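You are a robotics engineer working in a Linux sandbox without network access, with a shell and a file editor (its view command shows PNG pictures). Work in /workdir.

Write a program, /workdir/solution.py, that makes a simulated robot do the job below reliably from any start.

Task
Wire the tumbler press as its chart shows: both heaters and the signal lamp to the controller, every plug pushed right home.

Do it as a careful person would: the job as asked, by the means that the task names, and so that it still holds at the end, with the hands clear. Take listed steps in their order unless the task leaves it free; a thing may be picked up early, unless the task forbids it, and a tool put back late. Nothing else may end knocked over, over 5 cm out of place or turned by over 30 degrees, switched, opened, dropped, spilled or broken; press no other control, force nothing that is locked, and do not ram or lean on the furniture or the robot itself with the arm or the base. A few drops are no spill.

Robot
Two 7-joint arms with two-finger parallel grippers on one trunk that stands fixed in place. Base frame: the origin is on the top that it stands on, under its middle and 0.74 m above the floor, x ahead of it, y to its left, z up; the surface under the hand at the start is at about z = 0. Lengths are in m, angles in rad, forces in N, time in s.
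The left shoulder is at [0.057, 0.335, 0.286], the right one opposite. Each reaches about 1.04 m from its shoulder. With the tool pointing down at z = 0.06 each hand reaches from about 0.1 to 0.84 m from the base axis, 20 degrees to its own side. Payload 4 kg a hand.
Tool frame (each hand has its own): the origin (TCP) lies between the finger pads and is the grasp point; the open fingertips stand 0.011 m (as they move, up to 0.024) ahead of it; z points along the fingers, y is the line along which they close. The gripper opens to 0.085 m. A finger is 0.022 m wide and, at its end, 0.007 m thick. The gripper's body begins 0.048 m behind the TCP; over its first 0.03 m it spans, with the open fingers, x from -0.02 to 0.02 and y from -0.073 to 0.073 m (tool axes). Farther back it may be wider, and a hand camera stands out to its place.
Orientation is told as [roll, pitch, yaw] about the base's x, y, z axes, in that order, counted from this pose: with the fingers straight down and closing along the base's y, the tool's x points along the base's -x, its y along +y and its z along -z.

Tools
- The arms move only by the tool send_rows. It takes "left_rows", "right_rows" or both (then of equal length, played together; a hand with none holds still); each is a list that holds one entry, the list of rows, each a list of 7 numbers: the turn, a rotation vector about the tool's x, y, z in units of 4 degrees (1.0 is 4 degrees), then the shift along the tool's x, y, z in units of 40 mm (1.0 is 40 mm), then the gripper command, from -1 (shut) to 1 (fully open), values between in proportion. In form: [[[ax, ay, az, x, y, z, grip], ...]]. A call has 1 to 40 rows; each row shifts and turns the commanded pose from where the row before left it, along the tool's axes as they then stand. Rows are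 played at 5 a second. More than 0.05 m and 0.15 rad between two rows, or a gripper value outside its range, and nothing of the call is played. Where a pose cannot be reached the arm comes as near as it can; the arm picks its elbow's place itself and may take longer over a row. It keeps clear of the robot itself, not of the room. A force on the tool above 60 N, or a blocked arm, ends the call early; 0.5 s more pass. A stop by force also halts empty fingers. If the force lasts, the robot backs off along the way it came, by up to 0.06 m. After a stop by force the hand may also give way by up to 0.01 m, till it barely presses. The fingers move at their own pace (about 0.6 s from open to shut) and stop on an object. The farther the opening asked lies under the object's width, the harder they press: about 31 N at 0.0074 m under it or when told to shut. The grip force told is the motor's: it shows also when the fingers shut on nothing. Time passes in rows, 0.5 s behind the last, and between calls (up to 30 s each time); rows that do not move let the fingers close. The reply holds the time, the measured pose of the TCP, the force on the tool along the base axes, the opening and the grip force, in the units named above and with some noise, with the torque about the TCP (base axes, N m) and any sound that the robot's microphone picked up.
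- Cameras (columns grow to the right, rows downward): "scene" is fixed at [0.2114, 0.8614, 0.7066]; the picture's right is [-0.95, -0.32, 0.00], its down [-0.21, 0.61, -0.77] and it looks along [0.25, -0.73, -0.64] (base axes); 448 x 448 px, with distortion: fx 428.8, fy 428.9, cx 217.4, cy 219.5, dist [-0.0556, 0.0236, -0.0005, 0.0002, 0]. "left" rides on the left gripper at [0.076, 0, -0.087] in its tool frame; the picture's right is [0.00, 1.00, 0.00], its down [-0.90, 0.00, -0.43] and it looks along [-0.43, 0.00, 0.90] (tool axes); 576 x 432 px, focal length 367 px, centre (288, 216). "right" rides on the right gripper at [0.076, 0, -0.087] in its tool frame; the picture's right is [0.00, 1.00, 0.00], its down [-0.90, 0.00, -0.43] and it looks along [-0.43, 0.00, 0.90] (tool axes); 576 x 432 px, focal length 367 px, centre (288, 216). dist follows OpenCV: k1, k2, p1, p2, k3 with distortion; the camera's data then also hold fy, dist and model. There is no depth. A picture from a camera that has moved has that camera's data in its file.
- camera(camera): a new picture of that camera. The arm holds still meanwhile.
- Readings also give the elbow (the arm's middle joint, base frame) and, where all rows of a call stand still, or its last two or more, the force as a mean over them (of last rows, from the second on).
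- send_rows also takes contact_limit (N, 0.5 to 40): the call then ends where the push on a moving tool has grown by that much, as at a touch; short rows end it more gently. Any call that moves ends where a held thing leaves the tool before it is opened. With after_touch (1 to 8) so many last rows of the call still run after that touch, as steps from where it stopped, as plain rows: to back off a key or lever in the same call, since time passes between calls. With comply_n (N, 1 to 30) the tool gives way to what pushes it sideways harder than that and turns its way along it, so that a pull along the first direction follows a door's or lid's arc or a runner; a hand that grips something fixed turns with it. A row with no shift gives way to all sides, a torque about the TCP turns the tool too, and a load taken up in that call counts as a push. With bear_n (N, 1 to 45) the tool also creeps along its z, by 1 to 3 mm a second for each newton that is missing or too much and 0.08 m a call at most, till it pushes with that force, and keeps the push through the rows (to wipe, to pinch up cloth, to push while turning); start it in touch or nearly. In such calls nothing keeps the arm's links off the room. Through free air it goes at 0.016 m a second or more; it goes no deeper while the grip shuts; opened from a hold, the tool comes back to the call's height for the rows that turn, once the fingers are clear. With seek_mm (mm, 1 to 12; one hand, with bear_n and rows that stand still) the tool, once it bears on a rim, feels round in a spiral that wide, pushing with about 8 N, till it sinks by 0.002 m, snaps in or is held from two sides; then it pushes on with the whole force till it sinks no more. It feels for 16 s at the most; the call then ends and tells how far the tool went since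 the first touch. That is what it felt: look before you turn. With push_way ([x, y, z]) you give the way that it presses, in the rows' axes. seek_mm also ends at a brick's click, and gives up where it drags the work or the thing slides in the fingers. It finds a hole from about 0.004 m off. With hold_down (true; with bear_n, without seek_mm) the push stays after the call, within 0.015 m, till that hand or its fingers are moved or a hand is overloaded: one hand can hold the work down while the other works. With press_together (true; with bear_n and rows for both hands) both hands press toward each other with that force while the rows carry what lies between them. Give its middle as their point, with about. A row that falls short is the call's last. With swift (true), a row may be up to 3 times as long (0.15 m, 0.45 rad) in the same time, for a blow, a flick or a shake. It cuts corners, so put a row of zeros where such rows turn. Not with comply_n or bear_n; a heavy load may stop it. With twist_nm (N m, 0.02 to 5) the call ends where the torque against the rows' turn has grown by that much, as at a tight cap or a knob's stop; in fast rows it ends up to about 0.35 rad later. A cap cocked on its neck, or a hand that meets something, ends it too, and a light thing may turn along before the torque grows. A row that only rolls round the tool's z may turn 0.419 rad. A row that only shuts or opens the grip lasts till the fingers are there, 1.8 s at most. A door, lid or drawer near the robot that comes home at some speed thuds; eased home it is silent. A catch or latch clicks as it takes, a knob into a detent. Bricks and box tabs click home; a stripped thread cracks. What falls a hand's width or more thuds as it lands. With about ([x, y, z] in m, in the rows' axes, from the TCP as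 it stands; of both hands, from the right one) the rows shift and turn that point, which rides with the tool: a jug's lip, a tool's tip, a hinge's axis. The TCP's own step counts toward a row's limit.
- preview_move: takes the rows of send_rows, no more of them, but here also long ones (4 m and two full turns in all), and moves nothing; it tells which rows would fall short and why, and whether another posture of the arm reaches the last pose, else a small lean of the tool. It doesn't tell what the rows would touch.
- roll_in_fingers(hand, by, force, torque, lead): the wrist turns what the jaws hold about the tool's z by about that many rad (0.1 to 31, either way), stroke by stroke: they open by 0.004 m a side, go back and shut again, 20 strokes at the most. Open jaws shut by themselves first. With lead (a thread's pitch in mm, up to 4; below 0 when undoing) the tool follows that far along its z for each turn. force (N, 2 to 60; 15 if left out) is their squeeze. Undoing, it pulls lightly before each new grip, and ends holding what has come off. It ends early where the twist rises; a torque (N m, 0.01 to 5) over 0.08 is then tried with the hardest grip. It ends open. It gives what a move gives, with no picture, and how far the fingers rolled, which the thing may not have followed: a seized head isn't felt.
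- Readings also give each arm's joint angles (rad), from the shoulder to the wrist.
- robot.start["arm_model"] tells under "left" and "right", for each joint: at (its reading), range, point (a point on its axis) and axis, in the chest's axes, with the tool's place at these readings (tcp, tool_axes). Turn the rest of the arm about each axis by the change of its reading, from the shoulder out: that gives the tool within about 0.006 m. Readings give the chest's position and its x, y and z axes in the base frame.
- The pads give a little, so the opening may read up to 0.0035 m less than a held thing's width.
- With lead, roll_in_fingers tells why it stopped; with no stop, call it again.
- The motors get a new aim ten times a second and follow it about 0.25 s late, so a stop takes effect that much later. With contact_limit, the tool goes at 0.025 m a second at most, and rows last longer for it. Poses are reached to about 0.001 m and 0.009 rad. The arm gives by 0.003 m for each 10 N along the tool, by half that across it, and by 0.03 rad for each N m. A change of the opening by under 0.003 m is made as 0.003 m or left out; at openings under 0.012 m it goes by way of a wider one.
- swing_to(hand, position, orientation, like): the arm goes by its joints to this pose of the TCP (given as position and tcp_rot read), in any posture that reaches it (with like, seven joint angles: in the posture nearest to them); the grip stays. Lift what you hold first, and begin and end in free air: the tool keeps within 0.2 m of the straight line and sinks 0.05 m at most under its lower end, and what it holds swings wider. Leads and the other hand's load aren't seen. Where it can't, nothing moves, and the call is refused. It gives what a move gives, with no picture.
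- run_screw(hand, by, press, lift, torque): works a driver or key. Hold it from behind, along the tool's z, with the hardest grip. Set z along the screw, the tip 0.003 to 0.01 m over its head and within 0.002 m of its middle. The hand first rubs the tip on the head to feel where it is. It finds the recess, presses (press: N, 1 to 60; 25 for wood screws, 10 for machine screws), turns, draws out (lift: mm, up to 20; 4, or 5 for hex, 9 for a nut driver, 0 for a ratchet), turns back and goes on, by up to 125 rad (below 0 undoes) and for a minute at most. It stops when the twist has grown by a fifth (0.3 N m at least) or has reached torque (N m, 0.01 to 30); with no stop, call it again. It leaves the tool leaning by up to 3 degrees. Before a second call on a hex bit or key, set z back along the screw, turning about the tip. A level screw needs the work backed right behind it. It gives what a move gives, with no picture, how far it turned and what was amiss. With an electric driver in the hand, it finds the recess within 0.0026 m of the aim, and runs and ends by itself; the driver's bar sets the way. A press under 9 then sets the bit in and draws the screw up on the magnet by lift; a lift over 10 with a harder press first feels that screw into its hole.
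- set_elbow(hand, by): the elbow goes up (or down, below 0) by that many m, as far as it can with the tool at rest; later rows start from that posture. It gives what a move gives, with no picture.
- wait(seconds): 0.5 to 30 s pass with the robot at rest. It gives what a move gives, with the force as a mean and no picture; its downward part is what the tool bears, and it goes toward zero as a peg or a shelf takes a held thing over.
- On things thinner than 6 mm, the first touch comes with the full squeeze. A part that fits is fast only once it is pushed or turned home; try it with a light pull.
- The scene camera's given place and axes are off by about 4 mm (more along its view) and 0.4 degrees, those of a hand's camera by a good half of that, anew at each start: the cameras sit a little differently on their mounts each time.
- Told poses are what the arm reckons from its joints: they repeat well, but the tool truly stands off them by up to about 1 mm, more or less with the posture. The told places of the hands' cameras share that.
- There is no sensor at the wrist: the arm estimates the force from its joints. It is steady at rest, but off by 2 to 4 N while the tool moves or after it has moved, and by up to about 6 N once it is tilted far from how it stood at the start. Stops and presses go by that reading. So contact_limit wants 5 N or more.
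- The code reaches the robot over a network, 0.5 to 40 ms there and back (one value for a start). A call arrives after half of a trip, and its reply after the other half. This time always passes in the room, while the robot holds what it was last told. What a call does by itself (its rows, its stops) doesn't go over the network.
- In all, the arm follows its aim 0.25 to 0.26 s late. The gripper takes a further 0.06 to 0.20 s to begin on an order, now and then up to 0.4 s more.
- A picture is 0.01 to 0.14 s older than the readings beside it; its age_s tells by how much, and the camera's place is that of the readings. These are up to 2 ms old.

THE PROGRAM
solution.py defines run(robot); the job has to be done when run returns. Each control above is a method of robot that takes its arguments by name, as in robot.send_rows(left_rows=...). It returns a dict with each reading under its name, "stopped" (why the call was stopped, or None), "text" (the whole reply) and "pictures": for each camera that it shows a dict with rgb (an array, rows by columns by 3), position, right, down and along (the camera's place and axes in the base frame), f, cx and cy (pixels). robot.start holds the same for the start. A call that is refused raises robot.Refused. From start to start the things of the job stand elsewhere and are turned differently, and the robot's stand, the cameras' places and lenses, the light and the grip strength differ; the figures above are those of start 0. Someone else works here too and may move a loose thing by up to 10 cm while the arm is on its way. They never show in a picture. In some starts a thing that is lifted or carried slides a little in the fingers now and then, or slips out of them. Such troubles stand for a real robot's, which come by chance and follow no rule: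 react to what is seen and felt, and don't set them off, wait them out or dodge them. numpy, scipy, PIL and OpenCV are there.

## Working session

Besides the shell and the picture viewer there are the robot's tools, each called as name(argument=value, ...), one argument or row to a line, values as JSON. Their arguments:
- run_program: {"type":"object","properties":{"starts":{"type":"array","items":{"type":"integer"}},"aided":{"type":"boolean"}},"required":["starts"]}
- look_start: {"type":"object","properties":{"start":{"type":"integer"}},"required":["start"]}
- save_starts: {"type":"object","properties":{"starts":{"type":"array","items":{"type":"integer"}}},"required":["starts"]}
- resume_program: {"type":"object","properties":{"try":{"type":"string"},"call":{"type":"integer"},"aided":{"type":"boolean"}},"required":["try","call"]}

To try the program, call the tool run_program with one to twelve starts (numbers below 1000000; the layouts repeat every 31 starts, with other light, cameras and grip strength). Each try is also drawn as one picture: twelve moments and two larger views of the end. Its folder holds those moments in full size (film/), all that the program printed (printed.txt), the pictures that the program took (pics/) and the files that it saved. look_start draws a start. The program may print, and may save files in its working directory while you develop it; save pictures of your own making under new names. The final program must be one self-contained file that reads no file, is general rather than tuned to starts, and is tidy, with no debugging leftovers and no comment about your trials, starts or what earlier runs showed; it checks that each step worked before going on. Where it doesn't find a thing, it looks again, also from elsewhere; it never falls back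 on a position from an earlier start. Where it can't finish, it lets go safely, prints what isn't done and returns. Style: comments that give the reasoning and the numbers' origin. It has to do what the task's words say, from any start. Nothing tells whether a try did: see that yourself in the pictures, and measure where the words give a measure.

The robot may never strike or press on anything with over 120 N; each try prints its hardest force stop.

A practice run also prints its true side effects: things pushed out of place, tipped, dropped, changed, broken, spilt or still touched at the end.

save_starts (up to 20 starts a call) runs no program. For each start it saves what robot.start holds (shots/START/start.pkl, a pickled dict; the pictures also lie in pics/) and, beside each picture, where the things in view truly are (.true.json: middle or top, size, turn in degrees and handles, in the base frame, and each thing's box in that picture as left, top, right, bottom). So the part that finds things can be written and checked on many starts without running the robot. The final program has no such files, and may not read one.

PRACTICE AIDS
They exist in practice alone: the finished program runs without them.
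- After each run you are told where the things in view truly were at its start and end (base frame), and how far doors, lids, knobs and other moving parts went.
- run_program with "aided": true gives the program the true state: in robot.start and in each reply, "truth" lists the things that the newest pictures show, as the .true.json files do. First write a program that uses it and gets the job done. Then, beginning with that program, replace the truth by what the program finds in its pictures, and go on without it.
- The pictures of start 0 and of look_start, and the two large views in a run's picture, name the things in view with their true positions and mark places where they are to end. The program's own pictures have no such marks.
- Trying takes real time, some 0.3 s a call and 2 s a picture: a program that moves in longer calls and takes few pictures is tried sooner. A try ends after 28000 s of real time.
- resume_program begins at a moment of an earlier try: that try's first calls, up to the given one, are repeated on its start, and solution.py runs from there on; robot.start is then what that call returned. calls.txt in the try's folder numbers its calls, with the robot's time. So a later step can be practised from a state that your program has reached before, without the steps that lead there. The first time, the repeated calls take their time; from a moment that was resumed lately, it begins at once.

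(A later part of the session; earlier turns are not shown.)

```bash
cd /workdir; wc -l src/*.py; cat src/p1_core.py
```

```text
  348 src/p1_core.py
  209 src/p2_press.py
  251 src/p3_see.py
   73 src/p4_cables.py
  296 src/p5_plan.py
  153 src/p6_job.py
  332 src/p7_job.py
 1662 total
"""Wire the tumbler press: two heater leads, two probe leads and the lamp lead.

One arm does the work with its own camera; the other is parked aside. The program
finds the press, measures it and the camera's mount together, and then repeats:
survey the table, choose a plug, pick it up, check how it sits in the fingers and
push it home. It ends when a survey shows all ten plugs in their sockets.

Lengths are in m, angles in rad, forces in N. Once the press is found, all places
are in the press frame: the origin lies on the table under the controller's LAMP
socket, x points out of the sockets, y runs from heater A to heater B, z is up.
"""
import itertools
import math
import re
from collections import Counter
from dataclasses import dataclass
from functools import lru_cache

import cv2
import numpy as np
from scipy import ndimage
from scipy.optimize import least_squares, linear_sum_assignment, minimize
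from scipy.spatial.transform import Rotation

X, Y, Z = np.eye(3)


# ---------------------------------------------------------------------------
# The equipment. Its sizes were measured in calibrated hand-camera pictures.
# ---------------------------------------------------------------------------

@dataclass(frozen=True)
class Kind:
    """A sort of lead. Its plugs are round, or else flat and wider than high."""
    name: str
    round: bool
    width: float
    height: float
    pin: float
    pin_width: float
    cable: float


HEAT = Kind("heat", True, 0.0155, 0.0155, 0.010, 0.005, 0.005)      # red
PROBE = Kind("probe", True, 0.0125, 0.0125, 0.014, 0.003, 0.003)    # yellow
LAMP = Kind("lamp", False, 0.018, 0.012, 0.009, 0.012, 0.004)       # grey
KINDS = (HEAT, PROBE, LAMP)
BODY, BOOT = 0.028, 0.008       # lengths of a plug's body and of the black boot behind it
CABLE_LENGTH = 0.335
SOCKET_Z = 0.045


@dataclass(frozen=True)
class Socket:
    """A socket, and the lead that the chart runs to it."""
    name: str
    kind: Kind
    lead: str
    y: float


SOCKETS = (
    Socket("heater A HEAT", HEAT, "heat A", -0.2724),
    Socket("heater A PROBE", PROBE, "probe A", -0.2183),
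    Socket("controller HEAT A", HEAT, "heat A", -0.096),
    Socket("controller PROBE A", PROBE, "probe A", -0.048),
    Socket("controller LAMP", LAMP, "lamp", 0.0),
    Socket("controller HEAT B", HEAT, "heat B", 0.048),
    Socket("controller PROBE B", PROBE, "probe B", 0.096),
    Socket("lamp SIGNAL", LAMP, "lamp", 0.195),
    Socket("heater B HEAT", HEAT, "heat B", 0.3083),
    Socket("heater B PROBE", PROBE, "probe B", 0.3624),
)


def partner(socket):
    """The socket at the other end of the same lead."""
    return next(other for other in SOCKETS if other.lead == socket.lead and other is not socket)


# Boxes as lowest and highest corner: controller, heater bases, lamp base, the
# heaters' levers and the chart. Upright cylinders as x, y, radius and top: the
# two heaters and the lamp's dome.
BOXES = np.array([
    [[-0.110, -0.125, 0], [0, 0.125, 0.080]],
    [[-0.120, -0.305, 0], [0, -0.185, 0.070]],
    [[-0.120, 0.275, 0], [0, 0.395, 0.070]],
    [[-0.052, 0.169, 0], [0, 0.221, 0.070]],
    [[-0.080, -0.205, 0], [-0.040, -0.175, 0.235]],
    [[-0.080, 0.375, 0], [-0.040, 0.405, 0.235]],
    [[-0.150, -0.190, 0], [-0.120, 0.190, 0.310]],
])
CYLINDERS = ((-0.062, -0.245, 0.040, 0.185), (-0.064, 0.335, 0.043, 0.185),
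             (-0.026, 0.195, 0.016, 0.125))
TABLE_EDGE = 0.245


# ---------------------------------------------------------------------------
# Poses and pictures
# ---------------------------------------------------------------------------

class Pose:
    """A rigid placing: p is its origin and the columns of R are its axes."""

    def __init__(self, p=(0, 0, 0), R=np.eye(3)):
        self.p, self.R = np.array(p, float), R

    def __matmul__(self, other):
        if isinstance(other, Pose):
            return Pose(self @ other.p, self.R @ other.R)
        return np.asarray(other) @ self.R.T + self.p

    def inverse(self):
        return Pose(-self.p @ self.R, self.R.T)

    def shifted(self, by):
        return Pose(self.p + by, self.R)

    def angle_to(self, other):
        return Rotation.from_matrix(self.R.T @ other.R).magnitude()

    @property
    def heading(self):
        return math.atan2(self.R[1, 0], self.R[0, 0])


FINGERS_DOWN = np.diag([-1.0, 1.0, -1.0])


def wrap(angle):
    return (angle + math.pi) % (2 * math.pi) - math.pi


def turned(yaw, lift=0.0, roll=0.0):
    """Axes whose x heads along yaw and is raised by lift, rolled about the heading."""
    return Rotation.from_euler("ZXY", [yaw, roll, -lift]).as_matrix()


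def hand_axes(yaw, lean=0.0, roll=0.0):
    """Tool axes that face along yaw, the camera behind; lean tips the fingers forward."""
    return turned(yaw, lean, roll) @ FINGERS_DOWN


class Picture:
    """A picture with its camera's pose. A hand's picture knows the tool's pose too."""

    def __init__(self, data, camera=None, tool=None, opening=None):
        told = np.column_stack([data["right"], data["down"], data["along"]])
        self.camera = camera or Pose(data["position"], told)
        self.tool, self.opening = tool, opening
        self.rgb = np.asarray(data["rgb"])
        self.focal = np.array([data["f"], data.get("fy", data["f"])])
        self.centre = np.array([data["cx"], data["cy"]])
        self.bend = data.get("dist", (0, 0))[:2]    # the tangential terms are negligible

    def project(self, points, camera=None):
        local = (camera or self.camera).inverse() @ points
        flat = local[..., :2] / np.maximum(local[..., 2:], 1e-3)
        if self.bend[0]:
            r2 = np.minimum((flat ** 2).sum(-1, keepdims=True), 1.0)
            flat = flat * (1 + self.bend[0] * r2 + self.bend[1] * r2 ** 2)
        return flat * self.focal + self.centre

    def rays(self):
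        """The way that each pixel looks (the hands' lenses do not distort)."""
        pixels = grid(*map(np.arange, self.rgb.shape[:2]))[..., ::-1]
        flat = (pixels - self.centre) / self.focal
        return np.dstack([flat, np.ones(flat.shape[:2])]) @ self.camera.R.T

    def outline(self, points):
        """The outline of the convex body that the points span."""
        return cv2.convexHull(np.float32(self.project(points)))[:, 0]

    def covered(self, bodies, margin):
        """A mask of the pixels that convex bodies cover, widened by margin pixels."""
        mask = np.zeros(self.rgb.shape[:2], np.uint8)
        for points in bodies:
            cv2.fillConvexPoly(mask, np.int32(np.clip(self.outline(points), -9999, 9999).round()), 1)
        return cv2.dilate(mask, np.ones((2 * margin + 1,) * 2)) > 0


def sample(image, pixels):
    """The image at (column, row) places, interpolated; zero outside."""
    return ndimage.map_coordinates(image, [pixels[..., 1], pixels[..., 0]], order=1)


def grid(*ranges):
    return np.stack(np.meshgrid(*ranges, indexing="ij"), -1)


def ramp(value, zero, one):
    return np.clip((value - zero) / (one - zero), 0, 1)


# ---------------------------------------------------------------------------
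# The arm
# ---------------------------------------------------------------------------

FULLY_OPEN = 0.085
FINGERTIP = 0.0235      # ahead of the TCP, at openings up to 0.035
WRIST = np.array([0, 0, -0.31])
CAMERA_TILT = math.asin(0.4305)
NOMINAL_MOUNT = Pose([0.076, 0, -0.087], np.array([
    [0, -math.cos(CAMERA_TILT), -math.sin(CAMERA_TILT)],
    [1, 0, 0],
    [0, -math.sin(CAMERA_TILT), math.cos(CAMERA_TILT)]]))


def finger_sections(opening):
    """Cross sections (corners, tool frame) of the finger on the +y side, from its tip
    back over the pad and the linkage to the knuckle."""
    tip = np.interp(opening, (0.035, 0.06, FULLY_OPEN), (FINGERTIP, 0.0195, 0.011))
    inner = opening / 2
    knuckle = np.interp(opening, (0, FULLY_OPEN), (0.0635, 0.0745))
    sections = ((tip, 0.011, inner + 0.0075), (tip - 0.018, 0.011, inner + 0.013),
                (tip - 0.048, 0.0135, inner + 0.033), (-0.07, 0.0195, knuckle),
                (-0.09, 0.0195, knuckle - 0.01))
    return np.array([[(x, y, z) for x in (-half, half) for y in (inner, outer)]
                     for z, half, outer in sections])


class Trouble(Exception):
    """A step did not work out; the message says how."""


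class Arm:
    """One arm with its camera. It takes and gives poses in self.frame."""

    def __init__(self, robot, side, readings):
        self.robot, self.side, self.readings = robot, side, readings
        self.sign = 1 if side == "left" else -1
        self.frame = Pose()
        self.mount = NOMINAL_MOUNT
        self.opening = FULLY_OPEN
        self.snapped = False

    def call(self, control, **arguments):
        """Use one of the robot's controls, keep its readings, and note if a snap was heard."""
        try:
            reply = getattr(self.robot, control)(**arguments)
        except self.robot.Refused as refusal:
            raise Trouble(f"the robot refused: {refusal}") from None
        self.readings.update(reply)
        self.snapped |= bool(re.search(r"\bsnap\b", reply["text"]))
        return reply

    def read(self, name):
        return self.readings[f"{self.side}_{name}"]

    @property
    def pose(self):
        axes = Rotation.from_euler("xyz", self.read("tcp_rot")).as_matrix() @ FINGERS_DOWN
        return self.frame.inverse() @ Pose(self.read("position"), axes)

    @property
    def force(self):
        return np.array(self.read("force")) @ self.frame.R

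    @property
    def shoulder(self):
        return self.frame.inverse() @ [0.057, 0.335 * self.sign, 0.286]

    @property
    def other_shoulder(self):
        """It stands on a column that rises from the table near the end of the row."""
        return self.frame.inverse() @ [0.057, -0.335 * self.sign, 0.286]

    def angles(self, pose):
        """Yaw, lean and roll. The last joint is at mid-range when the hand faces back
        and outward by 135 degrees, so yaw is counted from there and never winds up."""
        yaw, roll, lift = Rotation.from_matrix(pose.R @ FINGERS_DOWN).as_euler("ZXY")
        middle = self.sign * 0.75 * math.pi - self.frame.heading
        return np.array([middle + wrap(yaw - middle), -lift, roll])

    def between(self, start, way, step=0.04):
        """Poses along straight legs, at most step and 0.13 rad apart (a row's limit is 0.15)."""
        poses = []
        for goal in way:
            a, b = self.angles(start), self.angles(goal)
            count = math.ceil(max(np.linalg.norm(goal.p - start.p) / step,
                                  (abs(b - a)[0] + np.linalg.norm((b - a)[1:])) / 0.13, 1))
            for t in np.arange(1, count + 1) / count:
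                poses.append(Pose(start.p + t * (goal.p - start.p), hand_axes(*a + t * (b - a))))
            start = goal
        return poses

    def row(self, step=Pose()):
        turn = Rotation.from_matrix(step.R).as_rotvec() / math.radians(4)
        return [float(v) for v in (*turn, *step.p / 0.04, 2 * self.opening / FULLY_OPEN - 1)]

    def rows(self, way, step=0.04):
        poses = [self.pose] + self.between(self.pose, way, step)
        return [self.row(a.inverse() @ b) for a, b in zip(poses, poses[1:])]

    def play(self, rows, **options):
        """Play rows; returns why they were stopped, or None."""
        for first in range(0, len(rows), 40):
            reply = self.call("send_rows", **{f"{self.side}_rows": [rows[first:first + 40]]}, **options)
            if reply["stopped"] or "out of reach" in reply["text"]:
                return reply["stopped"] or "out of reach"
        return None

    def move(self, *way, step=0.04, **options):
        return self.play(self.rows(way, step), **options)

    def go(self, *way, step=0.04):
        """Move through free air. The last, still row lets the arm come to rest."""
        stopped = self.play(self.rows(way, step) + [self.row()])
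        if stopped:
            raise Trouble(f"the arm was stopped: {stopped}")

    def swing(self, goal):
        """Go by the joints to a pose that faces the press, and arrive with the elbow up and
        all joints far from their ends. Rows alone may leave the shoulder turned right round."""
        wrist = (goal @ WRIST - self.shoulder) @ self.frame.R.T
        goal = self.frame @ goal
        self.call("swing_to", hand=self.side, position=goal.p.tolist(),
                  orientation=Rotation.from_matrix(goal.R @ FINGERS_DOWN).as_euler("xyz").tolist(),
                  like=[math.atan2(wrist[1], wrist[0]), 0.5, 0, 1.3, 0, 1.3, 0])

    def lift_elbow(self):
        """Keep the upper arm off the chart, which it grazes with the elbow at z = 0.35."""
        height = self.read("elbow")[2]
        if height < 0.44:
            self.call("set_elbow", hand=self.side, by=0.47 - height)

    def settle(self, goal, within=0.0004):
        """Work off what the joints' friction has left of the way to goal."""
        for _ in range(4):
            if np.linalg.norm(self.pose.p - goal.p) < within and self.pose.angle_to(goal) < 0.012:
                return
            self.go(goal)
        if np.linalg.norm(self.pose.p - goal.p) > 0.002 or self.pose.angle_to(goal) > 0.03:
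            raise Trouble("the arm cannot reach the pose")

    def grip(self, opening):
        self.opening = opening
        self.play([self.row()] * 3)
        return self.read("grip_width")

    def viewpoint(self, place, yaw, lean):
        """The tool pose that puts the camera at place."""
        axes = hand_axes(yaw, lean)
        return Pose(np.array(place) - axes @ self.mount.p, axes)

    def picture(self):
        data = self.call("camera", camera=self.side)["pictures"][self.side]
        return Picture(data, self.pose @ self.mount, self.pose, self.read("grip_width"))
```

```bash
cd /workdir; cat src/p3_see.py src/p4_cables.py
```

```text
# ---------------------------------------------------------------------------
# Seeing plugs
# ---------------------------------------------------------------------------

@dataclass(eq=False)
class Plug:
    """A plug's pose has its origin in the middle of the body and x along the pin."""
    kind: Kind
    pose: Pose
    fit: float = 0.0


def plug_part(kind, part):
    """Points that span the "body", "boot" or "pin" of a plug."""
    if part == "body" and not kind.round:
        half = np.array([BODY, kind.width, kind.height]) / 2     # with edges bevelled by 1.7 mm
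        return np.array([signs * (half - 0.0017 * (1 - axis)) for axis in np.eye(3)
                         for signs in itertools.product((-1, 1), repeat=3)])
    if part == "boot":
        ends = ((-BODY / 2 - BOOT, 0.006, 0.006), (-BODY / 2, 0.008, 0.008))
    elif part == "pin":
        height = kind.pin_width if kind.round else 0.0045
        ends = [(x, kind.pin_width, height) for x in (BODY / 2, BODY / 2 + kind.pin)]
    else:
        ends = [(x, kind.width - 0.0005, kind.height - 0.0005) for x in (-BODY / 2, BODY / 2)]
    if kind.round or part == "boot":
        rim = [(math.cos(a), math.sin(a)) for a in np.arange(24) * math.pi / 12]
    else:
        rim = list(itertools.product((-1, 1), repeat=2))
    return np.array([(x, y * w / 2, z * h / 2) for x, w, h in ends for y, z in rim])


PARTS = {(kind, part): plug_part(kind, part) for kind in KINDS for part in ("body", "boot", "pin")}
BOOT_END = np.array([-BODY / 2 - BOOT, 0, 0])

# A plan of the table in front of the press and beside its ends.
PLAN_PIXEL = 0.001
PLAN = grid(np.arange(-0.1, 0.26, PLAN_PIXEL), np.arange(-0.64, 0.68, PLAN_PIXEL), [0.0])[:, :, 0]


def plan_cells(points):
    return (np.asarray(points)[..., 1::-1] - PLAN[0, 0, 1::-1]) / PLAN_PIXEL


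def on_plan(image, points):
    return sample(image, plan_cells(points).round())


def seated_pose(socket):
    return Pose([BODY / 2, socket.y, SOCKET_Z], turned(math.pi))


def area_sum(image):
    """A function that sums the image inside a convex outline, to a fraction of a pixel:
    on each of 48 scan lines it takes the difference of the row's running sum."""
    running = np.pad(np.cumsum(image, 1, float) - image / 2, ((0, 0), (0, 200)), "edge")
    steps = (np.arange(48)[:, None] + 0.5) / 48

    def inside(outline):
        (columns, rows), (right, down) = outline.T, (np.roll(outline, -1, 0) - outline).T
        lines = rows.min() + steps * np.ptp(rows)
        t = (lines - rows) / np.where(down == 0, 1e-9, down)
        cuts = np.where((t >= 0) & (t <= 1), columns + t * right, np.nan)
        ends = [np.column_stack([end(cuts, axis=1), lines]) for end in (np.nanmin, np.nanmax)]
        return (sample(running, ends[1]) - sample(running, ends[0])).mean() * np.ptp(rows)
    return inside


def descend(cost, start=(0, 0, 0)):
    """The nearest minimum of a cost of three numbers, for each of which 1 is a fair step."""
    return minimize(cost, start, method="Nelder-Mead", options=dict(
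        initial_simplex=start + np.vstack([np.zeros(3), np.eye(3)]), xatol=0.04, fatol=0.5)).x


def search(cost, *ranges):
    """The lowest of the minima that lie nearest to the three best points of a grid."""
    return min((descend(cost, start) for start in sorted(grid(*ranges).reshape(-1, 3), key=cost)[:3]), key=cost)


class View:
    """A hand's picture, sorted into the three leads' colours, black and bare table."""

    def __init__(self, picture, column, seated=()):
        self.picture = picture
        sections = finger_sections(picture.opening)
        self.fingers = picture.covered([picture.tool @ (np.concatenate(pair) * [1, side, 1])
                                        for pair in zip(sections, sections[1:]) for side in (1, -1)], 3)
        plugs = picture.covered([seated_pose(socket) @ PARTS[socket.kind, part]
                                 for socket in seated for part in ("body", "boot")], 3)
        self.table = self.table_pixels(column) & ~self.fingers
        self.open = self.table & ~plugs

        # Colours count against the table's, which takes out exposure and colour cast.
        rgb = cv2.GaussianBlur(picture.rgb.astype(np.float32), (0, 0), 0.8)
        table = rgb[self.open] if self.open.sum() > 5000 else rgb.reshape(-1, 3)
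        table = table[np.argsort(table.sum(1))[int(0.3 * len(table)):int(0.7 * len(table))]]
        self.rgb = rgb / np.median(table, axis=0)
        red, green, blue = cv2.split(self.rgb)
        light = self.rgb.mean(2)
        # Closing over 50 mm wipes out leads and leaves the table with its soft shadows.
        size = int(0.05 * picture.focal[0] / picture.camera.p[2]) | 1
        ground = cv2.morphologyEx(cv2.GaussianBlur(light, (0, 0), 1.5), cv2.MORPH_CLOSE,
                                  np.ones((size, size))) + 1e-3
        # Red and yellow plugs measure 0.5 on their scales. Grey ones are 0.06 bluer than
        # the table, as its highlights are, but darker; shadows are darker but warmer.
        bluish = cv2.GaussianBlur((blue - red) / (blue + red + 0.05), (0, 0), 0.8)
        self.black = ramp(self.rgb.max(2) / ground, 0.5, 0.33)
        self.colour = {
            HEAT: ramp((red - green) / (red + green + 0.05), 0.14, 0.3),
            PROBE: ramp((green - blue) / (green + blue + 0.05), 0.16, 0.34),
            LAMP: (ramp(bluish, 0.008, 0.03) * ramp(light / ground, 0.96, 0.88)
                   * ramp(light / ground, 0.25, 0.35))}

    def table_pixels(self, column):
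        """Where the picture shows table rather than the press, the floor or the column."""
        eye, rays = self.picture.camera.p, self.picture.rays()
        run = rays[..., :2] * eye[2] / np.maximum(-rays[..., 2:], 1e-3)
        x, y = np.moveaxis(eye[:2] + run, -1, 0)
        front_y = eye[1] + run[..., 1] * eye[0] / np.maximum(eye[0] - x, 1e-3)
        beside = (np.maximum(y, front_y) < -0.325) | (np.minimum(y, front_y) > 0.42)
        to_column = column[:2] - eye[:2]
        nearest = np.clip(run @ to_column / ((run ** 2).sum(-1) + 1e-9), 0, 1)[..., None] * run
        return (((x > 0) | beside) & (x > -0.15) & (x < TABLE_EDGE + 0.005) & (abs(y) < 0.7)
                & (np.linalg.norm(nearest - to_column, axis=-1) > 0.056))

    def evidence(self, kind, where):
        """Sums, over an outline, of what speaks for a plug's body and for its boot.
        What another lead, the fingers or the press may hide counts neither way."""
        own = self.colour[kind]
        others = sum(self.colour[k] for k in KINDS if k is not kind)
        return (area_sum(np.clip(2 * own + 0.9 * others - 1, -1, 1) * where),
                area_sum(np.clip(2 * self.black + own + others - 1, -1, 1) * where))

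    def sharpness(self, kind, where):
        """A function that scores a plug's pose by how the picture lightens outward across
        its outlines. By Gauss's theorem that is the gradient's divergence summed inside."""
        def across(light):
            right, down = np.gradient(light, axis=1), np.gradient(light, axis=0)
            scale = where / np.maximum(np.hypot(right, down), 0.12)     # no edge counts over 1
            return area_sum(np.gradient(right * scale, axis=1) + np.gradient(down * scale, axis=0))

        # Bodies are dark in their weakest colour, the boot even in its strongest.
        body, boot = across(self.rgb.min(2)), across(self.rgb.max(2))
        # The metal pin, seen over the body's front edge, may be dark or as bright as the table.
        nose = PARTS[kind, "pin"].copy()
        nose[:len(nose) // 2, 2] = kind.height / 2 - 0.001
        outline = self.picture.outline
        return lambda pose: (body(outline(pose @ PARTS[kind, "body"])) + max(body(outline(pose @ nose)), 0)
                             + boot(outline(pose @ PARTS[kind, "boot"])))

    def plugs(self, kind):
        """The plugs of a kind that lie on the table."""
        own = self.colour[kind] * self.open
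        body, boot = self.evidence(kind, self.open)
        cable = cv2.dilate(own, np.ones((5, 5)))
        found = []
        for start in self.blobs(kind, own):
            fits = [self.fit_lying(kind, start + [0, 0, turn], body, boot, cable)
                    for turn in (0, math.pi)]
            found.append(max(fits, key=lambda plug: plug.fit))
        return [plug for plug in found if plug.fit > 0.45]

    def blobs(self, kind, own):
        """(x, y, heading) of the places where a body-sized patch is mostly of its colour.
        A cable alone fills a third of such a patch."""
        plan = sample(own, self.picture.project(PLAN + Z * kind.height / 2))
        offsets = grid(*[np.arange(-15, 16) * PLAN_PIXEL] * 2)
        headings = np.arange(12) * math.pi / 12
        shares = []
        for heading in headings:
            patch = (abs(offsets @ turned(heading)[:2, :2]) < [0.013, 0.45 * kind.width]).all(-1)
            shares.append(cv2.filter2D(plan, -1, patch / patch.sum()))
        share = cv2.GaussianBlur(np.max(shares, axis=0), (0, 0), 1.5)
        peaks = np.argwhere((share > 0.48) & (share == cv2.dilate(share, np.ones((11, 11)))))
        peaks = sorted(peaks, key=lambda peak: -share[tuple(peak)])[:10]
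        return [np.array([*PLAN[i, j, :2], headings[np.argmax([s[i, j] for s in shares])]])
                for i, j in peaks]

    def fit_lying(self, kind, start, body, boot, cable):
        """Fit a lying plug's outline from start. The black boot with the cable behind it
        tells the rear from the front, and a plug from two cables side by side."""
        def pose(v):
            return Pose([*(start[:2] + v[:2] * 0.004), kind.height / 2], turned(start[2] + v[2] * 0.2))

        def outlines(v):
            return [self.picture.outline(pose(v) @ PARTS[kind, part]) for part in ("body", "boot")]

        def misfit(v):
            body_line, boot_line = outlines(v)
            return -body(body_line) - boot(boot_line)

        best = descend(misfit)
        body_line, boot_line = outlines(best)
        line = np.linspace(0.026, 0.034, 5)[:, None] * X
        behind, ahead = (sample(cable, self.picture.project(pose(best) @ (line * side))).mean()
                         for side in (-1, 1))
        return Plug(kind, pose(best), 0.7 * body(body_line) / cv2.contourArea(body_line)
                    + 0.3 * boot(boot_line) / cv2.contourArea(boot_line) + 0.15 * (behind - ahead))

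    def refind(self, plug):
        """A lying plug's pose from close by, or None if it is no longer there. It goes by
        edges, as colour misses the shaded rear face and fades in the hand's shadow."""
        sharpness = self.sharpness(plug.kind, ~self.fingers)

        def pose(v):
            return plug.pose @ Pose([0.001 * v[0], 0.001 * v[1], 0], turned(0.04 * v[2]))

        def cost(v):
            return 3 * math.sqrt(1 + np.dot(v, v)) - sharpness(pose(v))

        best = pose(search(cost, np.arange(-6, 7, 2), np.arange(-6, 7, 1.5), np.arange(-6, 7, 2)))
        outline = self.picture.outline(best @ PARTS[plug.kind, "body"])
        share = area_sum(self.colour[plug.kind])(outline) / cv2.contourArea(outline)
        dbg("refind", round(share, 2))  # DEV
        return Plug(plug.kind, best, plug.fit) if share > 0.42 else None

    def on_cable(self, kind, place):
        """How surely a cable of this kind lies within 4 mm of a place on the table."""
        near = grid(*[np.arange(-0.004, 0.0041, 0.001)] * 2, [0.003]) + [*place[:2], 0]
        return sample(self.colour[kind], self.picture.project(near)).max()

    def held(self, kind, expected):
        """How the plug sits between the pads (tool frame), or None if it does not show.
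        It can only have slid or tipped in their plane. Depth along the camera's ray shows
        poorly, so of equal fits the one nearest to the expected pose wins."""
        sharpness = self.sharpness(kind, ~self.fingers)

        def pose(v):
            return expected @ Pose([0.001 * v[0], 0, 0.001 * v[1]], turned(0, 0.04 * v[2]))

        def cost(v):
            return 3 * math.sqrt(1 + np.square(v) @ [1.5, 1, 0.7]) - sharpness(self.picture.tool @ pose(v))

        best = search(cost, np.arange(-8, 9, 2), np.arange(-8, 7, 2), np.arange(-9, 10, 1.5))
        dbg("in hand", best.round(1), round(sharpness(self.picture.tool @ pose(best))))  # DEV
        # The outline is about 150 pixels long; a true fit scores 100 or more.
        return pose(best) if sharpness(self.picture.tool @ pose(best)) > 65 else None

    def looks_home(self, socket):
        """Whether a plug shows in the socket, less than 2 mm proud (one that has not snapped
        in stands out by 4). Only its rear half counts, which is seen against the table."""
        sharpness = self.sharpness(socket.kind, self.table)
        gap = max(np.arange(-0.002, socket.kind.pin, 0.0005),
                  key=lambda gap: sharpness(seated_pose(socket).shifted(gap * X)))
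        pose = seated_pose(socket).shifted(gap * X)
        outline = self.picture.outline(pose @ PARTS[socket.kind, "body"])
        share = area_sum(self.colour[socket.kind] * self.table)(outline) / (area_sum(1.0 * self.table)(outline) + 1)
        if gap > 0.0012 or not (share > 0.55 or sharpness(pose) > 25): dbg("gap", socket.name, round(gap * 1000, 1), round(share, 2), round(sharpness(pose)))  # DEV
        return gap < 0.0018 and (share > 0.55 or sharpness(pose) > 25)


# ---------------------------------------------------------------------------
# Seeing cables
# ---------------------------------------------------------------------------

LINK = 0.004        # a cable's course is a chain of points (x, y) this far apart


class Cables:
    """A plan of where the cables of each colour lie, from views with the plugs found in them."""

    def __init__(self, looks):
        pixels = [view.picture.project(PLAN + 0.003 * Z) for view, _ in looks]
        slants = []
        for (view, _), places in zip(looks, pixels):
            eye = view.picture.camera.p
            slants.append(np.where(sample(view.open.astype(np.float32), places) > 0.99,
                                   np.linalg.norm((PLAN - eye)[..., :2], axis=-1) / eye[2], np.inf))
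        steepest = np.min(slants, axis=0)
        self.unseen = np.isinf(steepest)
        self.colour = {kind: np.zeros(steepest.shape, np.float32) for kind in KINDS}
        for (view, plugs), places, slant in zip(looks, pixels, slants):
            for kind in KINDS:
                # Pins and boots pass for grey, so all plugs are left out of the grey map.
                parts = [plug.pose @ PARTS[plug.kind, part] for plug in plugs
                         for part in ("body",) * (plug.kind is kind) + ("boot", "pin") * (kind is LAMP)]
                cable = sample(view.colour[kind] * ~view.picture.covered(parts, 2), places)
                # The steepest view tells best. Views overlap a little, as a hanging cable
                # seems to lie farther off in each and might else fall between two.
                self.colour[kind] = np.maximum(self.colour[kind], cable * (slant < steepest + 0.12))

    def take_over(self, newer, place):
        """Use a newer plan round a place, as far as it shows the table there."""
        told = ~newer.unseen & (np.linalg.norm((PLAN - place)[..., :2], axis=-1) < 0.04)
        for kind in KINDS:
            self.colour[kind][told] = newer.colour[kind][told]

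    def others(self, kind):
        return np.max([self.colour[other] for other in KINDS if other is not kind], axis=0)

    def follow(self, plug):
        """A cable's course from its plug on: a beam search for the smooth line, as long as the
        cable, that keeps best to its colour. Where it may be hidden costs less than bare table."""
        own = cv2.GaussianBlur(self.colour[plug.kind], (0, 0), 1.0)
        reward = np.minimum(2.6 * own + 0.8 * np.maximum(self.others(plug.kind), self.unseen), 2)
        turns = np.array([-0.32, -0.14, -0.05, 0, 0.05, 0.14, 0.32])
        lines = (plug.pose @ BOOT_END)[None, None, :2]
        headings, scores = np.array([plug.pose.heading + math.pi]), np.zeros(1)
        for _ in range(round(CABLE_LENGTH / LINK) - 2):
            parent = np.repeat(np.arange(len(lines)), len(turns))
            headings = (headings[:, None] + turns).ravel()
            tips = lines[parent, -1] + LINK * np.column_stack([np.cos(headings), np.sin(headings)])
            scores = (scores[:, None] - 7 * turns ** 2).ravel() + sample(reward, plan_cells(tips))
            # Of lines that have come to the same place and heading, only the best goes on.
            order = np.argsort(-scores)
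            states = np.column_stack([tips / 0.002, headings / 0.15]).round()[order]
            kept = order[np.sort(np.unique(states, axis=0, return_index=True)[1])[:250]]
            lines = np.concatenate([lines[parent[kept]], tips[kept, None]], 1)
            headings, scores = headings[kept], scores[kept]
        return lines[0]

    def beneath(self, kind, course):
        """Which points of a course are hidden by a cable of another colour."""
        return (on_plan(self.colour[kind], course) < 0.5) & (on_plan(self.others(kind), course) > 0.5)


def crossings(a, b):
    """The numbers of the links of line a that cross line b."""
    def sides(line, points):
        along, to = np.diff(line, axis=0)[:, None], points - line[:-1, None]
        return along[..., 0] * to[..., 1] > along[..., 1] * to[..., 0]
    return np.nonzero(np.diff(sides(a, b), axis=1) & np.diff(sides(b, a), axis=1).T)[0]
```

```bash
cd /workdir; cat src/p5_plan.py src/p6_job.py
```

```text
# ---------------------------------------------------------------------------
# Where the hand has room
# ---------------------------------------------------------------------------

HOVER = 0.035       # the hand comes straight down on things from this height


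@lru_cache(maxsize=None)
def hand_points(opening):
    """Points on the hand's outside, a few millimetres apart along the fingers (tool frame)."""
    sections = finger_sections(opening)
    finger = np.concatenate([np.linspace(a, b, 5) for a, b in zip(sections, sections[1:])])
    finger = np.concatenate([finger, (finger[:, :2] + finger[:, 2:]) / 2], 1).reshape(-1, 3)
    wrist = [(radius * math.cos(a), radius * math.sin(a), z) for a in np.arange(12) * math.pi / 6
             for z, radius in ((-0.085, 0.04), (-0.115, 0.04), (-0.15, 0.047), (-0.2, 0.047),
                               (-0.25, 0.047), (-0.31, 0.055))]
    # The box at the gripper's front, the camera behind it and the wrist's vision module.
    boxes = (((-0.056, -0.017, -0.115), (-0.03, 0.017, -0.073)),
             ((0.07, -0.025, -0.115), (0.105, 0.025, -0.075)),
             ((0.04, -0.047, -0.16), (0.085, 0.047, -0.125)))
    fittings = [grid(*np.linspace(low, high, 3).T).reshape(-1, 3) for low, high in boxes]
    return np.concatenate([finger, finger * [1, -1, 1], wrist, *fittings])


class Room:
    """Tells whether the arm can hold a pose without touching the press or seated plugs."""

    def __init__(self, arm, seated):
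        self.arm, self.shoulder = arm, arm.shoulder
        # A seated plug counts with its boot and the first, stiff bit of cable.
        plugs = [[[0, s.y - s.kind.width / 2, SOCKET_Z - 0.008],
                  [BODY + BOOT + 0.008, s.y + s.kind.width / 2, SOCKET_Z + 0.008]] for s in seated]
        self.boxes = np.concatenate([BOXES, np.reshape(plugs, (-1, 2, 3))])
        self.cylinders = np.array([*CYLINDERS, (*arm.other_shoulder[:2], 0.056, 0.4)])

    def clearance(self, points):
        points = points[:, None]
        outside = np.maximum(np.maximum(self.boxes[:, 0] - points, points - self.boxes[:, 1]), 0)
        radial = np.linalg.norm(points[..., :2] - self.cylinders[:, :2], axis=-1) - self.cylinders[:, 2]
        above = points[..., 2] - self.cylinders[:, 3]
        return min(np.linalg.norm(outside, axis=-1).min(),
                   np.hypot(np.maximum(radial, 0), np.maximum(above, 0)).min())

    def stretch(self, tool):
        """How far the wrist is from the shoulder. At 0.739 the arm is straight, and rests on the chart."""
        return np.linalg.norm(tool @ WRIST - self.shoulder)

    def reaches(self, tool):
        """The last joint is at zero when the hand faces the shoulder; it turns 3.05
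        either way, of which the elbow's posture may use up some."""
        x, y, _ = tool @ WRIST - self.shoulder
        twist = self.arm.angles(tool)[0] - self.arm.sign * math.pi - math.atan2(y, x)
        return self.stretch(tool) < 0.715 and abs(twist) < 2.5

    def free(self, tool, opening, margin=0.004):
        return self.clearance(tool @ hand_points(round(opening, 3))) > margin

    def allows(self, tool, opening, margin=0.004):
        return self.reaches(tool) and self.free(tool, opening, margin)

    def admits(self, tool, opening, margin=0.004):
        """The hand can also come down on the pose from above."""
        return self.allows(tool, opening, margin) and self.allows(tool.shifted(HOVER * Z), opening, margin)

    def route(self, goal, level):
        """A way to goal with the TCP no lower than level in between: the first that keeps
        clear and within reach, of ways that lead ever farther from the press, nearer to its
        middle, and higher. The hand turns on the way across, or after it, or before it."""
        start = self.arm.pose
        opening = max(self.arm.opening, self.arm.read("grip_width"))
        longest = max(0.727, self.stretch(start) + 0.003)
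        for up, out, inward, turn in itertools.product((0, 0.06, 0.15, 0.3), (-1, 0.08, 0.11, 0.14),
                                                       (0, 0.06, 0.12), range(3)):
            ends = [Pose([*pose.p[:2], max(pose.p[2], level + up)], pose.R) for pose in (start, goal)]
            first, last = (Pose(np.maximum(pose.p, [out, -1, 0]) - inward * np.sign(pose.p[1]) * Y, pose.R)
                           for pose in ends)
            way = [ends[0], first, (first, Pose(last.p, first.R), Pose(first.p, last.R))[turn], last, ends[1], goal]
            way = [b for a, b in zip([start] + way, way)
                   if b is goal or np.linalg.norm(a.p - b.p) > 0.002 or a.angle_to(b) > 0.01]
            # Straight over the start and the goal, the room is what it is.
            if all(self.stretch(pose) < longest
                   and self.free(pose, opening, 0.01 if min(np.linalg.norm(pose.p[:2] - end.p[:2])
                                                            for end in ends) > 0.025 else 0.001)
                   for pose in self.arm.between(start, way, 0.015)):
                return way
        raise Trouble("there is no free way for the hand")


# ---------------------------------------------------------------------------
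# Ways to take a plug, and poses to push it in or lay it down
# ---------------------------------------------------------------------------

SIDE_PLAY = 0.009       # the jaws' opening beyond the plug's width
END_OPENING = 0.039
PINCH_OPENING = 0.017
STAGE = 0.085           # a held plug is checked this far before its seat
DIVIDE = -0.024         # between the sockets of heater A's leads and all the others


@dataclass
class Grip:
    """A way to take hold. A plug is pushed in held deep by its "sides". One that lies
    too near the press or among cables for that is first moved to a clear place: by the
    very "tips" of the fingers, by its "ends", or dragged by its "cable".

    tool is the hand's pose in the plug's frame; for a drag, in the press frame. Costs
    are a rough count of risk: 0 for a sound grip in the open, over 10 for a desperate one.
    """
    by: str
    tool: Pose
    opening: float
    cost: float
    pull: np.ndarray = None


def held_pose(ahead, down, lean):
    """The pose, in the tool frame, of a plug that the pads hold by its sides."""
    return Pose([-ahead, 0, down], hand_axes(0, lean).T)


def fingertips_at(place, lowest, axes, opening):
    """The tool pose with the middle between the fingertips over place and the lowest
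    corner of a tip at the height lowest."""
    corners = finger_sections(opening)[0]
    drop = (np.concatenate([corners, corners * [1, -1, 1]]) @ axes.T)[:, 2].min()
    middle = axes @ [0, 0, corners[0, 2]]
    return Pose([place[0] - middle[0], place[1] - middle[1], lowest - drop], axes)


def patch(along, across):
    """Points, 1 mm apart, of a rectangle and its mirror image on the plug's other side."""
    one = grid(np.arange(*along, 0.001), np.arange(*across, 0.001), [0.0]).reshape(-1, 3)
    return np.concatenate([one, one * [1, -1, 1]])


def seat(room, socket, held, margin=0.001):
    """The tool pose with the held plug right home, or None if the arm cannot do it.
    A round plug may be rolled, which brings the wrist nearer to the shoulder."""
    opening = socket.kind.width + SIDE_PLAY
    for roll in (0, 0.17, -0.17, 0.35, -0.35, 0.5, -0.5) if socket.kind.round else (0,):
        tool = seated_pose(socket) @ Pose(R=turned(0, 0, roll)) @ held.inverse()
        if (room.free(tool, opening, margin) and room.reaches(tool.shifted((0.01 + 4 * margin) * X))
                and (tool @ hand_points(round(opening, 3)))[:, 2].min() > 0.015):
            return tool
    return None


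def covering(clutter, plug):
    """The cost of what lies across a plug's body: it would be pinched along with it."""
    over = on_plan(clutter, plug.pose @ patch((-0.013, 0.0135), (0, plug.kind.width / 2 - 0.001)))
    return 12 * ramp((over > 0).mean(), 0.03, 0.08)


def side_grip(room, clutter, socket, plug):
    """The best grip on the plug's sides from which it can be pushed in, or None."""
    kind = plug.kind
    opening = kind.width + SIDE_PLAY
    swept = on_plan(clutter, plug.pose @ patch((-0.014, 0.0105), (kind.width / 2, opening / 2 + 0.009)))
    by, lowest, cost = "sides", 0.0013, covering(clutter, plug)
    if (swept > 0).sum() > 6:
        # The tips can stay above a cable if they still get under the plug's widest line.
        beside = np.sort(swept)[-5]
        if beside + 0.0007 < (kind.height / 2 - 0.0015 if kind.round else 0.007):
            by, lowest, cost = "tips", beside + 0.0007, cost + 3
        else:
            cost += 9 if beside < 0.006 else 14
    # Upright fingers hold best; a lean clears the heaters and, like a roll, adds reach.
    rolls = (0, 0.12, -0.12) if kind.round and by == "sides" else (0,)
    ways = itertools.product((0.1, 0.18, 0.25, 0.32, 0.4, 0.48, 0.56), rolls)
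    for lean, roll in sorted(ways, key=lambda way: way[0] + 2 * abs(way[1])):
        # The pads end 5 mm short of the body's front, so that they stay off the press.
        tool = fingertips_at((-0.002, 0), lowest - 0.004 * abs(roll) - kind.height / 2,
                             hand_axes(0, lean, roll), opening)
        if room.admits(plug.pose @ tool, opening) and seat(room, socket, as_gripped(tool.inverse()), 0.004):
            return Grip(by, tool, opening, cost + 8 * abs(roll) + 4 * max(lean - 0.3, 0))
    return None


def as_gripped(plug_in_tool):
    """Closing pads centre a plug and turn it parallel to themselves."""
    (x, _, z), axis = plug_in_tool.p, plug_in_tool.R[:, 0]
    return held_pose(-x, z, math.atan2(axis[2], -axis[0]))


def end_grip(room, clutter, plug):
    """The best grip on the plug's end faces, just over its pin and its boot, or None."""
    under_tips = on_plan(clutter, plug.pose @ patch((-0.028, 0.028), (0, 0.012)))
    cost = 5 + covering(clutter, plug) + 10 * ((under_tips > 0.006).sum() > 6)
    ways = itertools.product((1, -1), (0.1, 0.22, 0.34, 0.46, 0.58, -0.1, -0.3, -0.45),
                             (0, 0.005, -0.005))
    for side, lean, aside in sorted(ways, key=lambda way: abs(way[1] - 0.05) + 60 * abs(way[2])
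                                    + 0.2 * way[0] * -plug.pose.R[1, 0]):
        tool = fingertips_at((0, aside), 0.001 - 0.011 * abs(lean),
                             hand_axes(side * math.pi / 2, lean), END_OPENING)
        if room.admits(plug.pose @ tool, END_OPENING, 0.002):
            return Grip("ends", tool, END_OPENING, cost)
    return None


def crowding(clutter):
    """In plan, from 0 where a plug would lie clear to about 1 among other things."""
    return 2 * cv2.GaussianBlur(cv2.dilate(np.float32(clutter > 0), np.ones((5, 5))), (0, 0), 11)


def astray(socket, y):
    """How far y lies over among the other group's leads.

    The spans of heater A's two leads overlap, and so do those of the other three. Within a
    group, leads may be hooked round each other and still reach; across the groups they cannot.
    """
    return (y - DIVIDE) * np.sign(DIVIDE - socket.y)


def anchor(socket):
    """Where the cable of a seated plug begins to bend, in plan."""
    return np.array([BODY + BOOT + 0.015, socket.y])


def cable_drag(room, clutter, socket, course, caught, tethered):
    """The best way to pinch the cable and drag the plug to a clear place, or None.
    The pinch is beyond link number caught, so that the plug slides out from under there."""
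    crowd = crowding(clutter)
    headings = np.arange(20) * math.pi / 10
    lengths = np.arange(1, 25)[:, None] * 0.01
    pulls = lengths[..., None] * np.column_stack([np.cos(headings), np.sin(headings)])
    body = course[0] + (course[0] - course[1]) * (BOOT + BODY / 2) / LINK
    options = []
    for link in range(max(4, caught + 6), len(course) - (28 if tethered else 4), 2):
        along = course[link + 2] - course[link - 2]
        spot = Pose([*course[link], 0], turned(math.atan2(along[1], along[0])))
        if (on_plan(clutter, spot @ patch((-0.013, 0.013), (0, PINCH_OPENING / 2 + 0.01))) > 0).sum() > 4:
            continue
        # Each piece of a dragged cable follows the one before it.
        chain = np.vstack([course[link::-3], body])
        gaps = np.linalg.norm(np.diff(chain, axis=0), axis=1)
        chain, places = np.repeat(chain[:, None], len(headings), 1), []
        ends = course[link] + pulls
        for end in ends:
            chain[0] = end
            for i, gap in enumerate(gaps):
                trail = chain[i + 1] - chain[i]
                chain[i + 1] = chain[i] + trail * np.minimum(gap / np.linalg.norm(trail, axis=1), 1)[:, None]
            places.append(chain[-1].copy())
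        places = np.array(places)
        x, y = places[..., 0], places[..., 1]
        moved = np.linalg.norm(places - body, axis=-1)
        cost = (4 + 6 * on_plan(crowd, places) + 100 * np.maximum(abs(x - 0.135) - 0.06, 0)
                + 150 * np.maximum(0.035 + (caught > 0) * (caught * LINK + 0.03) - moved, 0)
                + 50 * np.maximum(astray(socket, y) + 0.03, 0) + 3 * abs(y - socket.y)
                + 5 * lengths + 5 * link * LINK + 0.6 * np.cumsum(on_plan(crowd, ends), axis=0))
        cost[ends[..., 0] > TABLE_EDGE - 0.025] = np.inf
        if tethered:
            cost[np.linalg.norm(ends - anchor(partner(socket)), axis=-1)
                 > CABLE_LENGTH - link * LINK - 0.035] = np.inf
        options += [(cost.flat[i], spot, np.r_[pulls.reshape(-1, 2)[i], 0]) for i in np.argsort(cost, None)[:12]]
    for cost, spot, pull in sorted(options, key=lambda option: option[0]):
        for lean, turn in itertools.product((0, 0.15, -0.15), (math.pi, 0)) if cost < 25 else ():
            tool = spot @ fingertips_at((0, 0), 0, hand_axes(turn, lean), PINCH_OPENING)
            if all(room.admits(tool.shifted(t * pull), PINCH_OPENING) for t in (0, 1, 0.33, 0.67)):
                return Grip("cable", tool, PINCH_OPENING, cost, pull)
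    return None


def bow(socket, far_end):
    """How a cable will lie once its plug is seated: straight out, then round to its far end."""
    t = np.linspace(0, 1, 50)[:, None]
    for depth in np.arange(0.14, 0.3, 0.01):
        line = (1 - t) ** 3 * [BODY + BOOT, socket.y] + 3 * t * (1 - t) * [depth, socket.y] + t ** 3 * far_end
        if np.linalg.norm(np.diff(line, axis=0), axis=1).sum() > CABLE_LENGTH - 0.02:
            break
    return line


def landing(room, clutter, socket, now, held, opening, tethered):
    """A clear place near now (the plug's pose) from which a side grip works: the tool's
    pose with the plug lying there, or None."""
    kind = socket.kind
    places = grid(np.arange(0.07, TABLE_EDGE - 0.04, 0.008), np.arange(-0.14, 0.141, 0.008) + now.p[1],
                  [kind.height / 2]).reshape(-1, 3)
    cost = (1.5 * on_plan(crowding(clutter), places) + 2 * np.linalg.norm((places - now.p)[:, :2], axis=1)
            + abs(places[:, 1] - socket.y) + 3 * np.maximum(astray(socket, places[:, 1]) + 0.02, 0))
    if tethered:
        cost[np.linalg.norm(places[:, :2] - anchor(partner(socket)), axis=1) > CABLE_LENGTH - 0.04] = np.inf
    # Turn the plug as little as possible, toward the press, so that its cable stays calm.
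    to_press = wrap(math.pi - now.heading)
    headings = [now.heading + math.copysign(turn, to_press) for turn in (0, 0.4, 0.8, 1.2, 1.7)]
    for i in np.argsort(cost)[:250]:
        for heading in headings if np.isfinite(cost[i]) else ():
            plug = Plug(kind, Pose(places[i] - 0.008 * X, turned(heading)))
            tool = plug.pose.shifted(0.008 * X) @ held.inverse()
            # It may come to rest a little nearer to the press than it is put.
            if room.admits(tool, opening, 0.008) and side_grip(room, clutter, socket, plug):
                return tool
    return None


# ---------------------------------------------------------------------------
# What lies where, and what to do next
# ---------------------------------------------------------------------------

class Layout:
    """What is known of the plugs and cables. Each plug goes by the socket that it is for."""

    def __init__(self, arm):
        self.arm = arm
        self.seated = set()
        self.loose = {}
        self.courses = {}
        self.cables = None
        self.tries = Counter()
        # Leads of one colour are alike, so a plug is known by where it was last. At first
        # each lead lies stretched out before its two sockets, its pins pointing outward.
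        self.last_seen = {}
        for socket in SOCKETS:
            side = np.sign(socket.y - partner(socket).y)
            self.last_seen[socket] = Pose([0.12, socket.y + 0.1 * side, 0], turned(side * math.pi / 2))

    @property
    def room(self):
        return Room(self.arm, self.seated)

    def update(self, looks):
        """Take in a survey's views and the plugs found in each."""
        self.cables = Cables(looks)
        sightings = [(plug.fit - 0.6 * np.linalg.norm((plug.pose.p - view.picture.camera.p)[:2]), plug)
                     for view, plugs in looks for plug in plugs]
        courses = {}
        for _, plug in sorted(sightings, key=lambda sighting: -sighting[0]):
            if all(other.kind is not plug.kind or np.linalg.norm(other.pose.p - plug.pose.p) > 0.014
                   for other in courses):
                courses[plug] = self.cables.follow(plug)
        self.last_seen.update({socket: seated_pose(socket) for socket in self.seated})
        self.loose = {}
        for kind in KINDS:
            sockets = [s for s in SOCKETS if s.kind is kind and s not in self.seated]
            found = [plug for plug in courses if plug.kind is kind]
            cost = np.reshape([self.mismatch(s, plug, courses[plug]) for s in sockets for plug in found],
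                              (len(sockets), len(found)))
            for i, j in zip(*linear_sum_assignment(cost)):
                self.loose[sockets[i]] = found[j]
        self.last_seen.update({socket: plug.pose for socket, plug in self.loose.items()})
        self.courses = {socket: courses[plug] for socket, plug in self.loose.items()}
        for socket in self.seated:
            if partner(socket) not in self.loose:
                self.courses[socket] = self.cables.follow(Plug(socket.kind, seated_pose(socket)))
        # A plug that is seen nowhere can still be pulled into view by its cable.
        for socket in SOCKETS:
            if socket not in self.courses and partner(socket) in self.courses:
                self.courses[socket] = self.courses[partner(socket)][::-1]
        dbg_plugs(self, list(courses))  # DEV

    def mismatch(self, socket, plug, course):
        """How unlike a plug is to the one for this socket, as a distance. Being turned right
        round weighs 0.3 m, a poor fit up to half that; its cable should lead to the partner."""
        last = self.last_seen[socket]
        return (np.linalg.norm(plug.pose.p - last.p) + 0.1 * abs(wrap(plug.pose.heading - last.heading))
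                + 0.6 * max(0.7 - plug.fit, 0)
                + 0.7 * np.linalg.norm(course[-1] - self.last_seen[partner(socket)].p[:2]))

    def clutter(self, socket, links=15):
        """In plan, the height of all that lies about, but for this plug and its cable's first links."""
        cables = {kind: np.uint8(colour > 0.6) for kind, colour in self.cables.colour.items()}
        cv2.polylines(cables[socket.kind], [np.int32(plan_cells(self.courses[socket][:links]).round())],
                      False, 0, round(socket.kind.cable / PLAN_PIXEL) + 6)
        height = np.max([kind.cable * cables[kind] for kind in KINDS], axis=0)
        for other in self.seated:       # these cables hang in the air for their first 55 mm
            hanging = np.linalg.norm(PLAN[..., :2] - anchor(other), axis=-1) < 0.04
            height[hanging & (cv2.dilate(cables[other.kind], np.ones((7, 7))) > 0)] = SOCKET_Z
        for other, plug in self.loose.items():
            for part in ("body", "boot", "pin") if other is not socket else ("body",):
                points = plug.pose @ PARTS[plug.kind, part]
                area = cv2.fillConvexPoly(np.zeros_like(cables[plug.kind]),
                                          cv2.convexHull(np.int32(plan_cells(points).round())), 1) > 0
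                if other is socket:
                    # A cable of its own colour does not show on the body, only where it arrives.
                    crossed = area & (cv2.dilate(cables[plug.kind], np.ones((11, 11))) > 0)
                    height[crossed] = np.maximum(height[crossed], plug.kind.cable)
                else:
                    height[area] = points[:, 2].max()
        return height

    def lying_on(self, socket):
        """The other leads that lie on this plug's cable, each with the last link that it crosses.
        The cable's far end stays put when the plug is carried, so it does not count."""
        course, found = self.courses[socket][:60], {}
        hidden = self.cables.beneath(socket.kind, course)
        for other, theirs in self.courses.items():
            their_hidden = theirs[self.cables.beneath(other.kind, theirs)]
            for link in crossings(course, theirs) if other.lead != socket.lead else ():
                on_top = (not hidden[max(link - 2, 0):link + 4].any()
                          and (np.linalg.norm(their_hidden - course[link], axis=1) < 0.012).any())
                if not on_top:
                    found[other] = max(link + 1, found.get(other, 0))
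        return found

    def direct_grips(self, socket, room):
        clutter, plug = self.clutter(socket), self.loose[socket]
        return [grip for grip in (side_grip(room, clutter, socket, plug), end_grip(room, clutter, plug)) if grip]

    def harm(self, socket, within_reach):
        """What seating this plug would do to those still loose: its cable may fall on
        them or fence them in, and the plug itself may keep the hand from them."""
        line = bow(socket, self.courses[socket][-1])
        then = Room(self.arm, self.seated | {socket})
        harm = 0
        for other, plug in self.loose.items():
            if other.lead != socket.lead:
                harm += 5 * ramp(np.linalg.norm(line - plug.pose.p[:2], axis=1).min(), 0.045, 0.02)
                harm += 8 * (astray(socket, other.y) > 0 and len(crossings(line, self.courses[other])) > 0)
            if (other is not socket and other in within_reach
                    and np.linalg.norm(plug.pose.p - [0.02, socket.y, 0]) < 0.13):
                harm += 12 * (not self.direct_grips(other, then))
        return harm

    def choose(self):
        """The socket to work on next and the way to take hold, or None if there is no way."""
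        room = self.room
        direct = {socket: self.direct_grips(socket, room) for socket in self.loose}
        within_reach = {socket for socket, grips in direct.items() if grips}
        options = []
        for socket in (s for s in SOCKETS if s in self.courses and s not in self.seated):
            on_it = self.lying_on(socket)
            # Carried back over a lead that lies on its cable, a plug would hook the two together.
            caught = max((link for other, link in on_it.items() if astray(socket, other.y) > 0), default=0)
            grips = direct.get(socket, [])
            for grip in grips:
                grip.cost += (12 * (caught > 0) + any(other in self.loose for other in on_it)
                              + 2.5 * self.tries[socket, grip.by])
            sound = any(grip.by == "sides" and grip.cost < 4 for grip in grips)
            x, y = self.courses[socket][0]
            if sound:
                grips = [grip for grip in grips if grip.by == "sides"]
            if not sound or astray(socket, y) > 0:
                drag = cable_drag(room, self.clutter(socket, None), socket, self.courses[socket],
                                  caught, partner(socket) in self.seated)
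                if drag:
                    drag.cost += 2.5 * self.tries[socket, "cable"] + 6 * (socket not in self.loose)
                    grips.append(drag)
            for grip in grips:
                # Work from the press outward, and from the crowded middle toward the ends.
                cost = grip.cost + 12 * x + 8 * ramp(abs(y - 0.03), 0.05, 0.35)
                if grip.by == "sides":
                    cost += self.harm(socket, within_reach)
                if self.tries[socket, grip.by] < 5:
                    options.append((cost, socket, grip))
        dbg("options", " ".join(f"{tag(s)}{g.by[0].upper()}{g.cost:.0f}/{c:.1f}" for c, s, g in sorted(options, key=lambda o: o[0])))  # DEV
        return min(options, key=lambda option: option[0])[1:] if options else None
```

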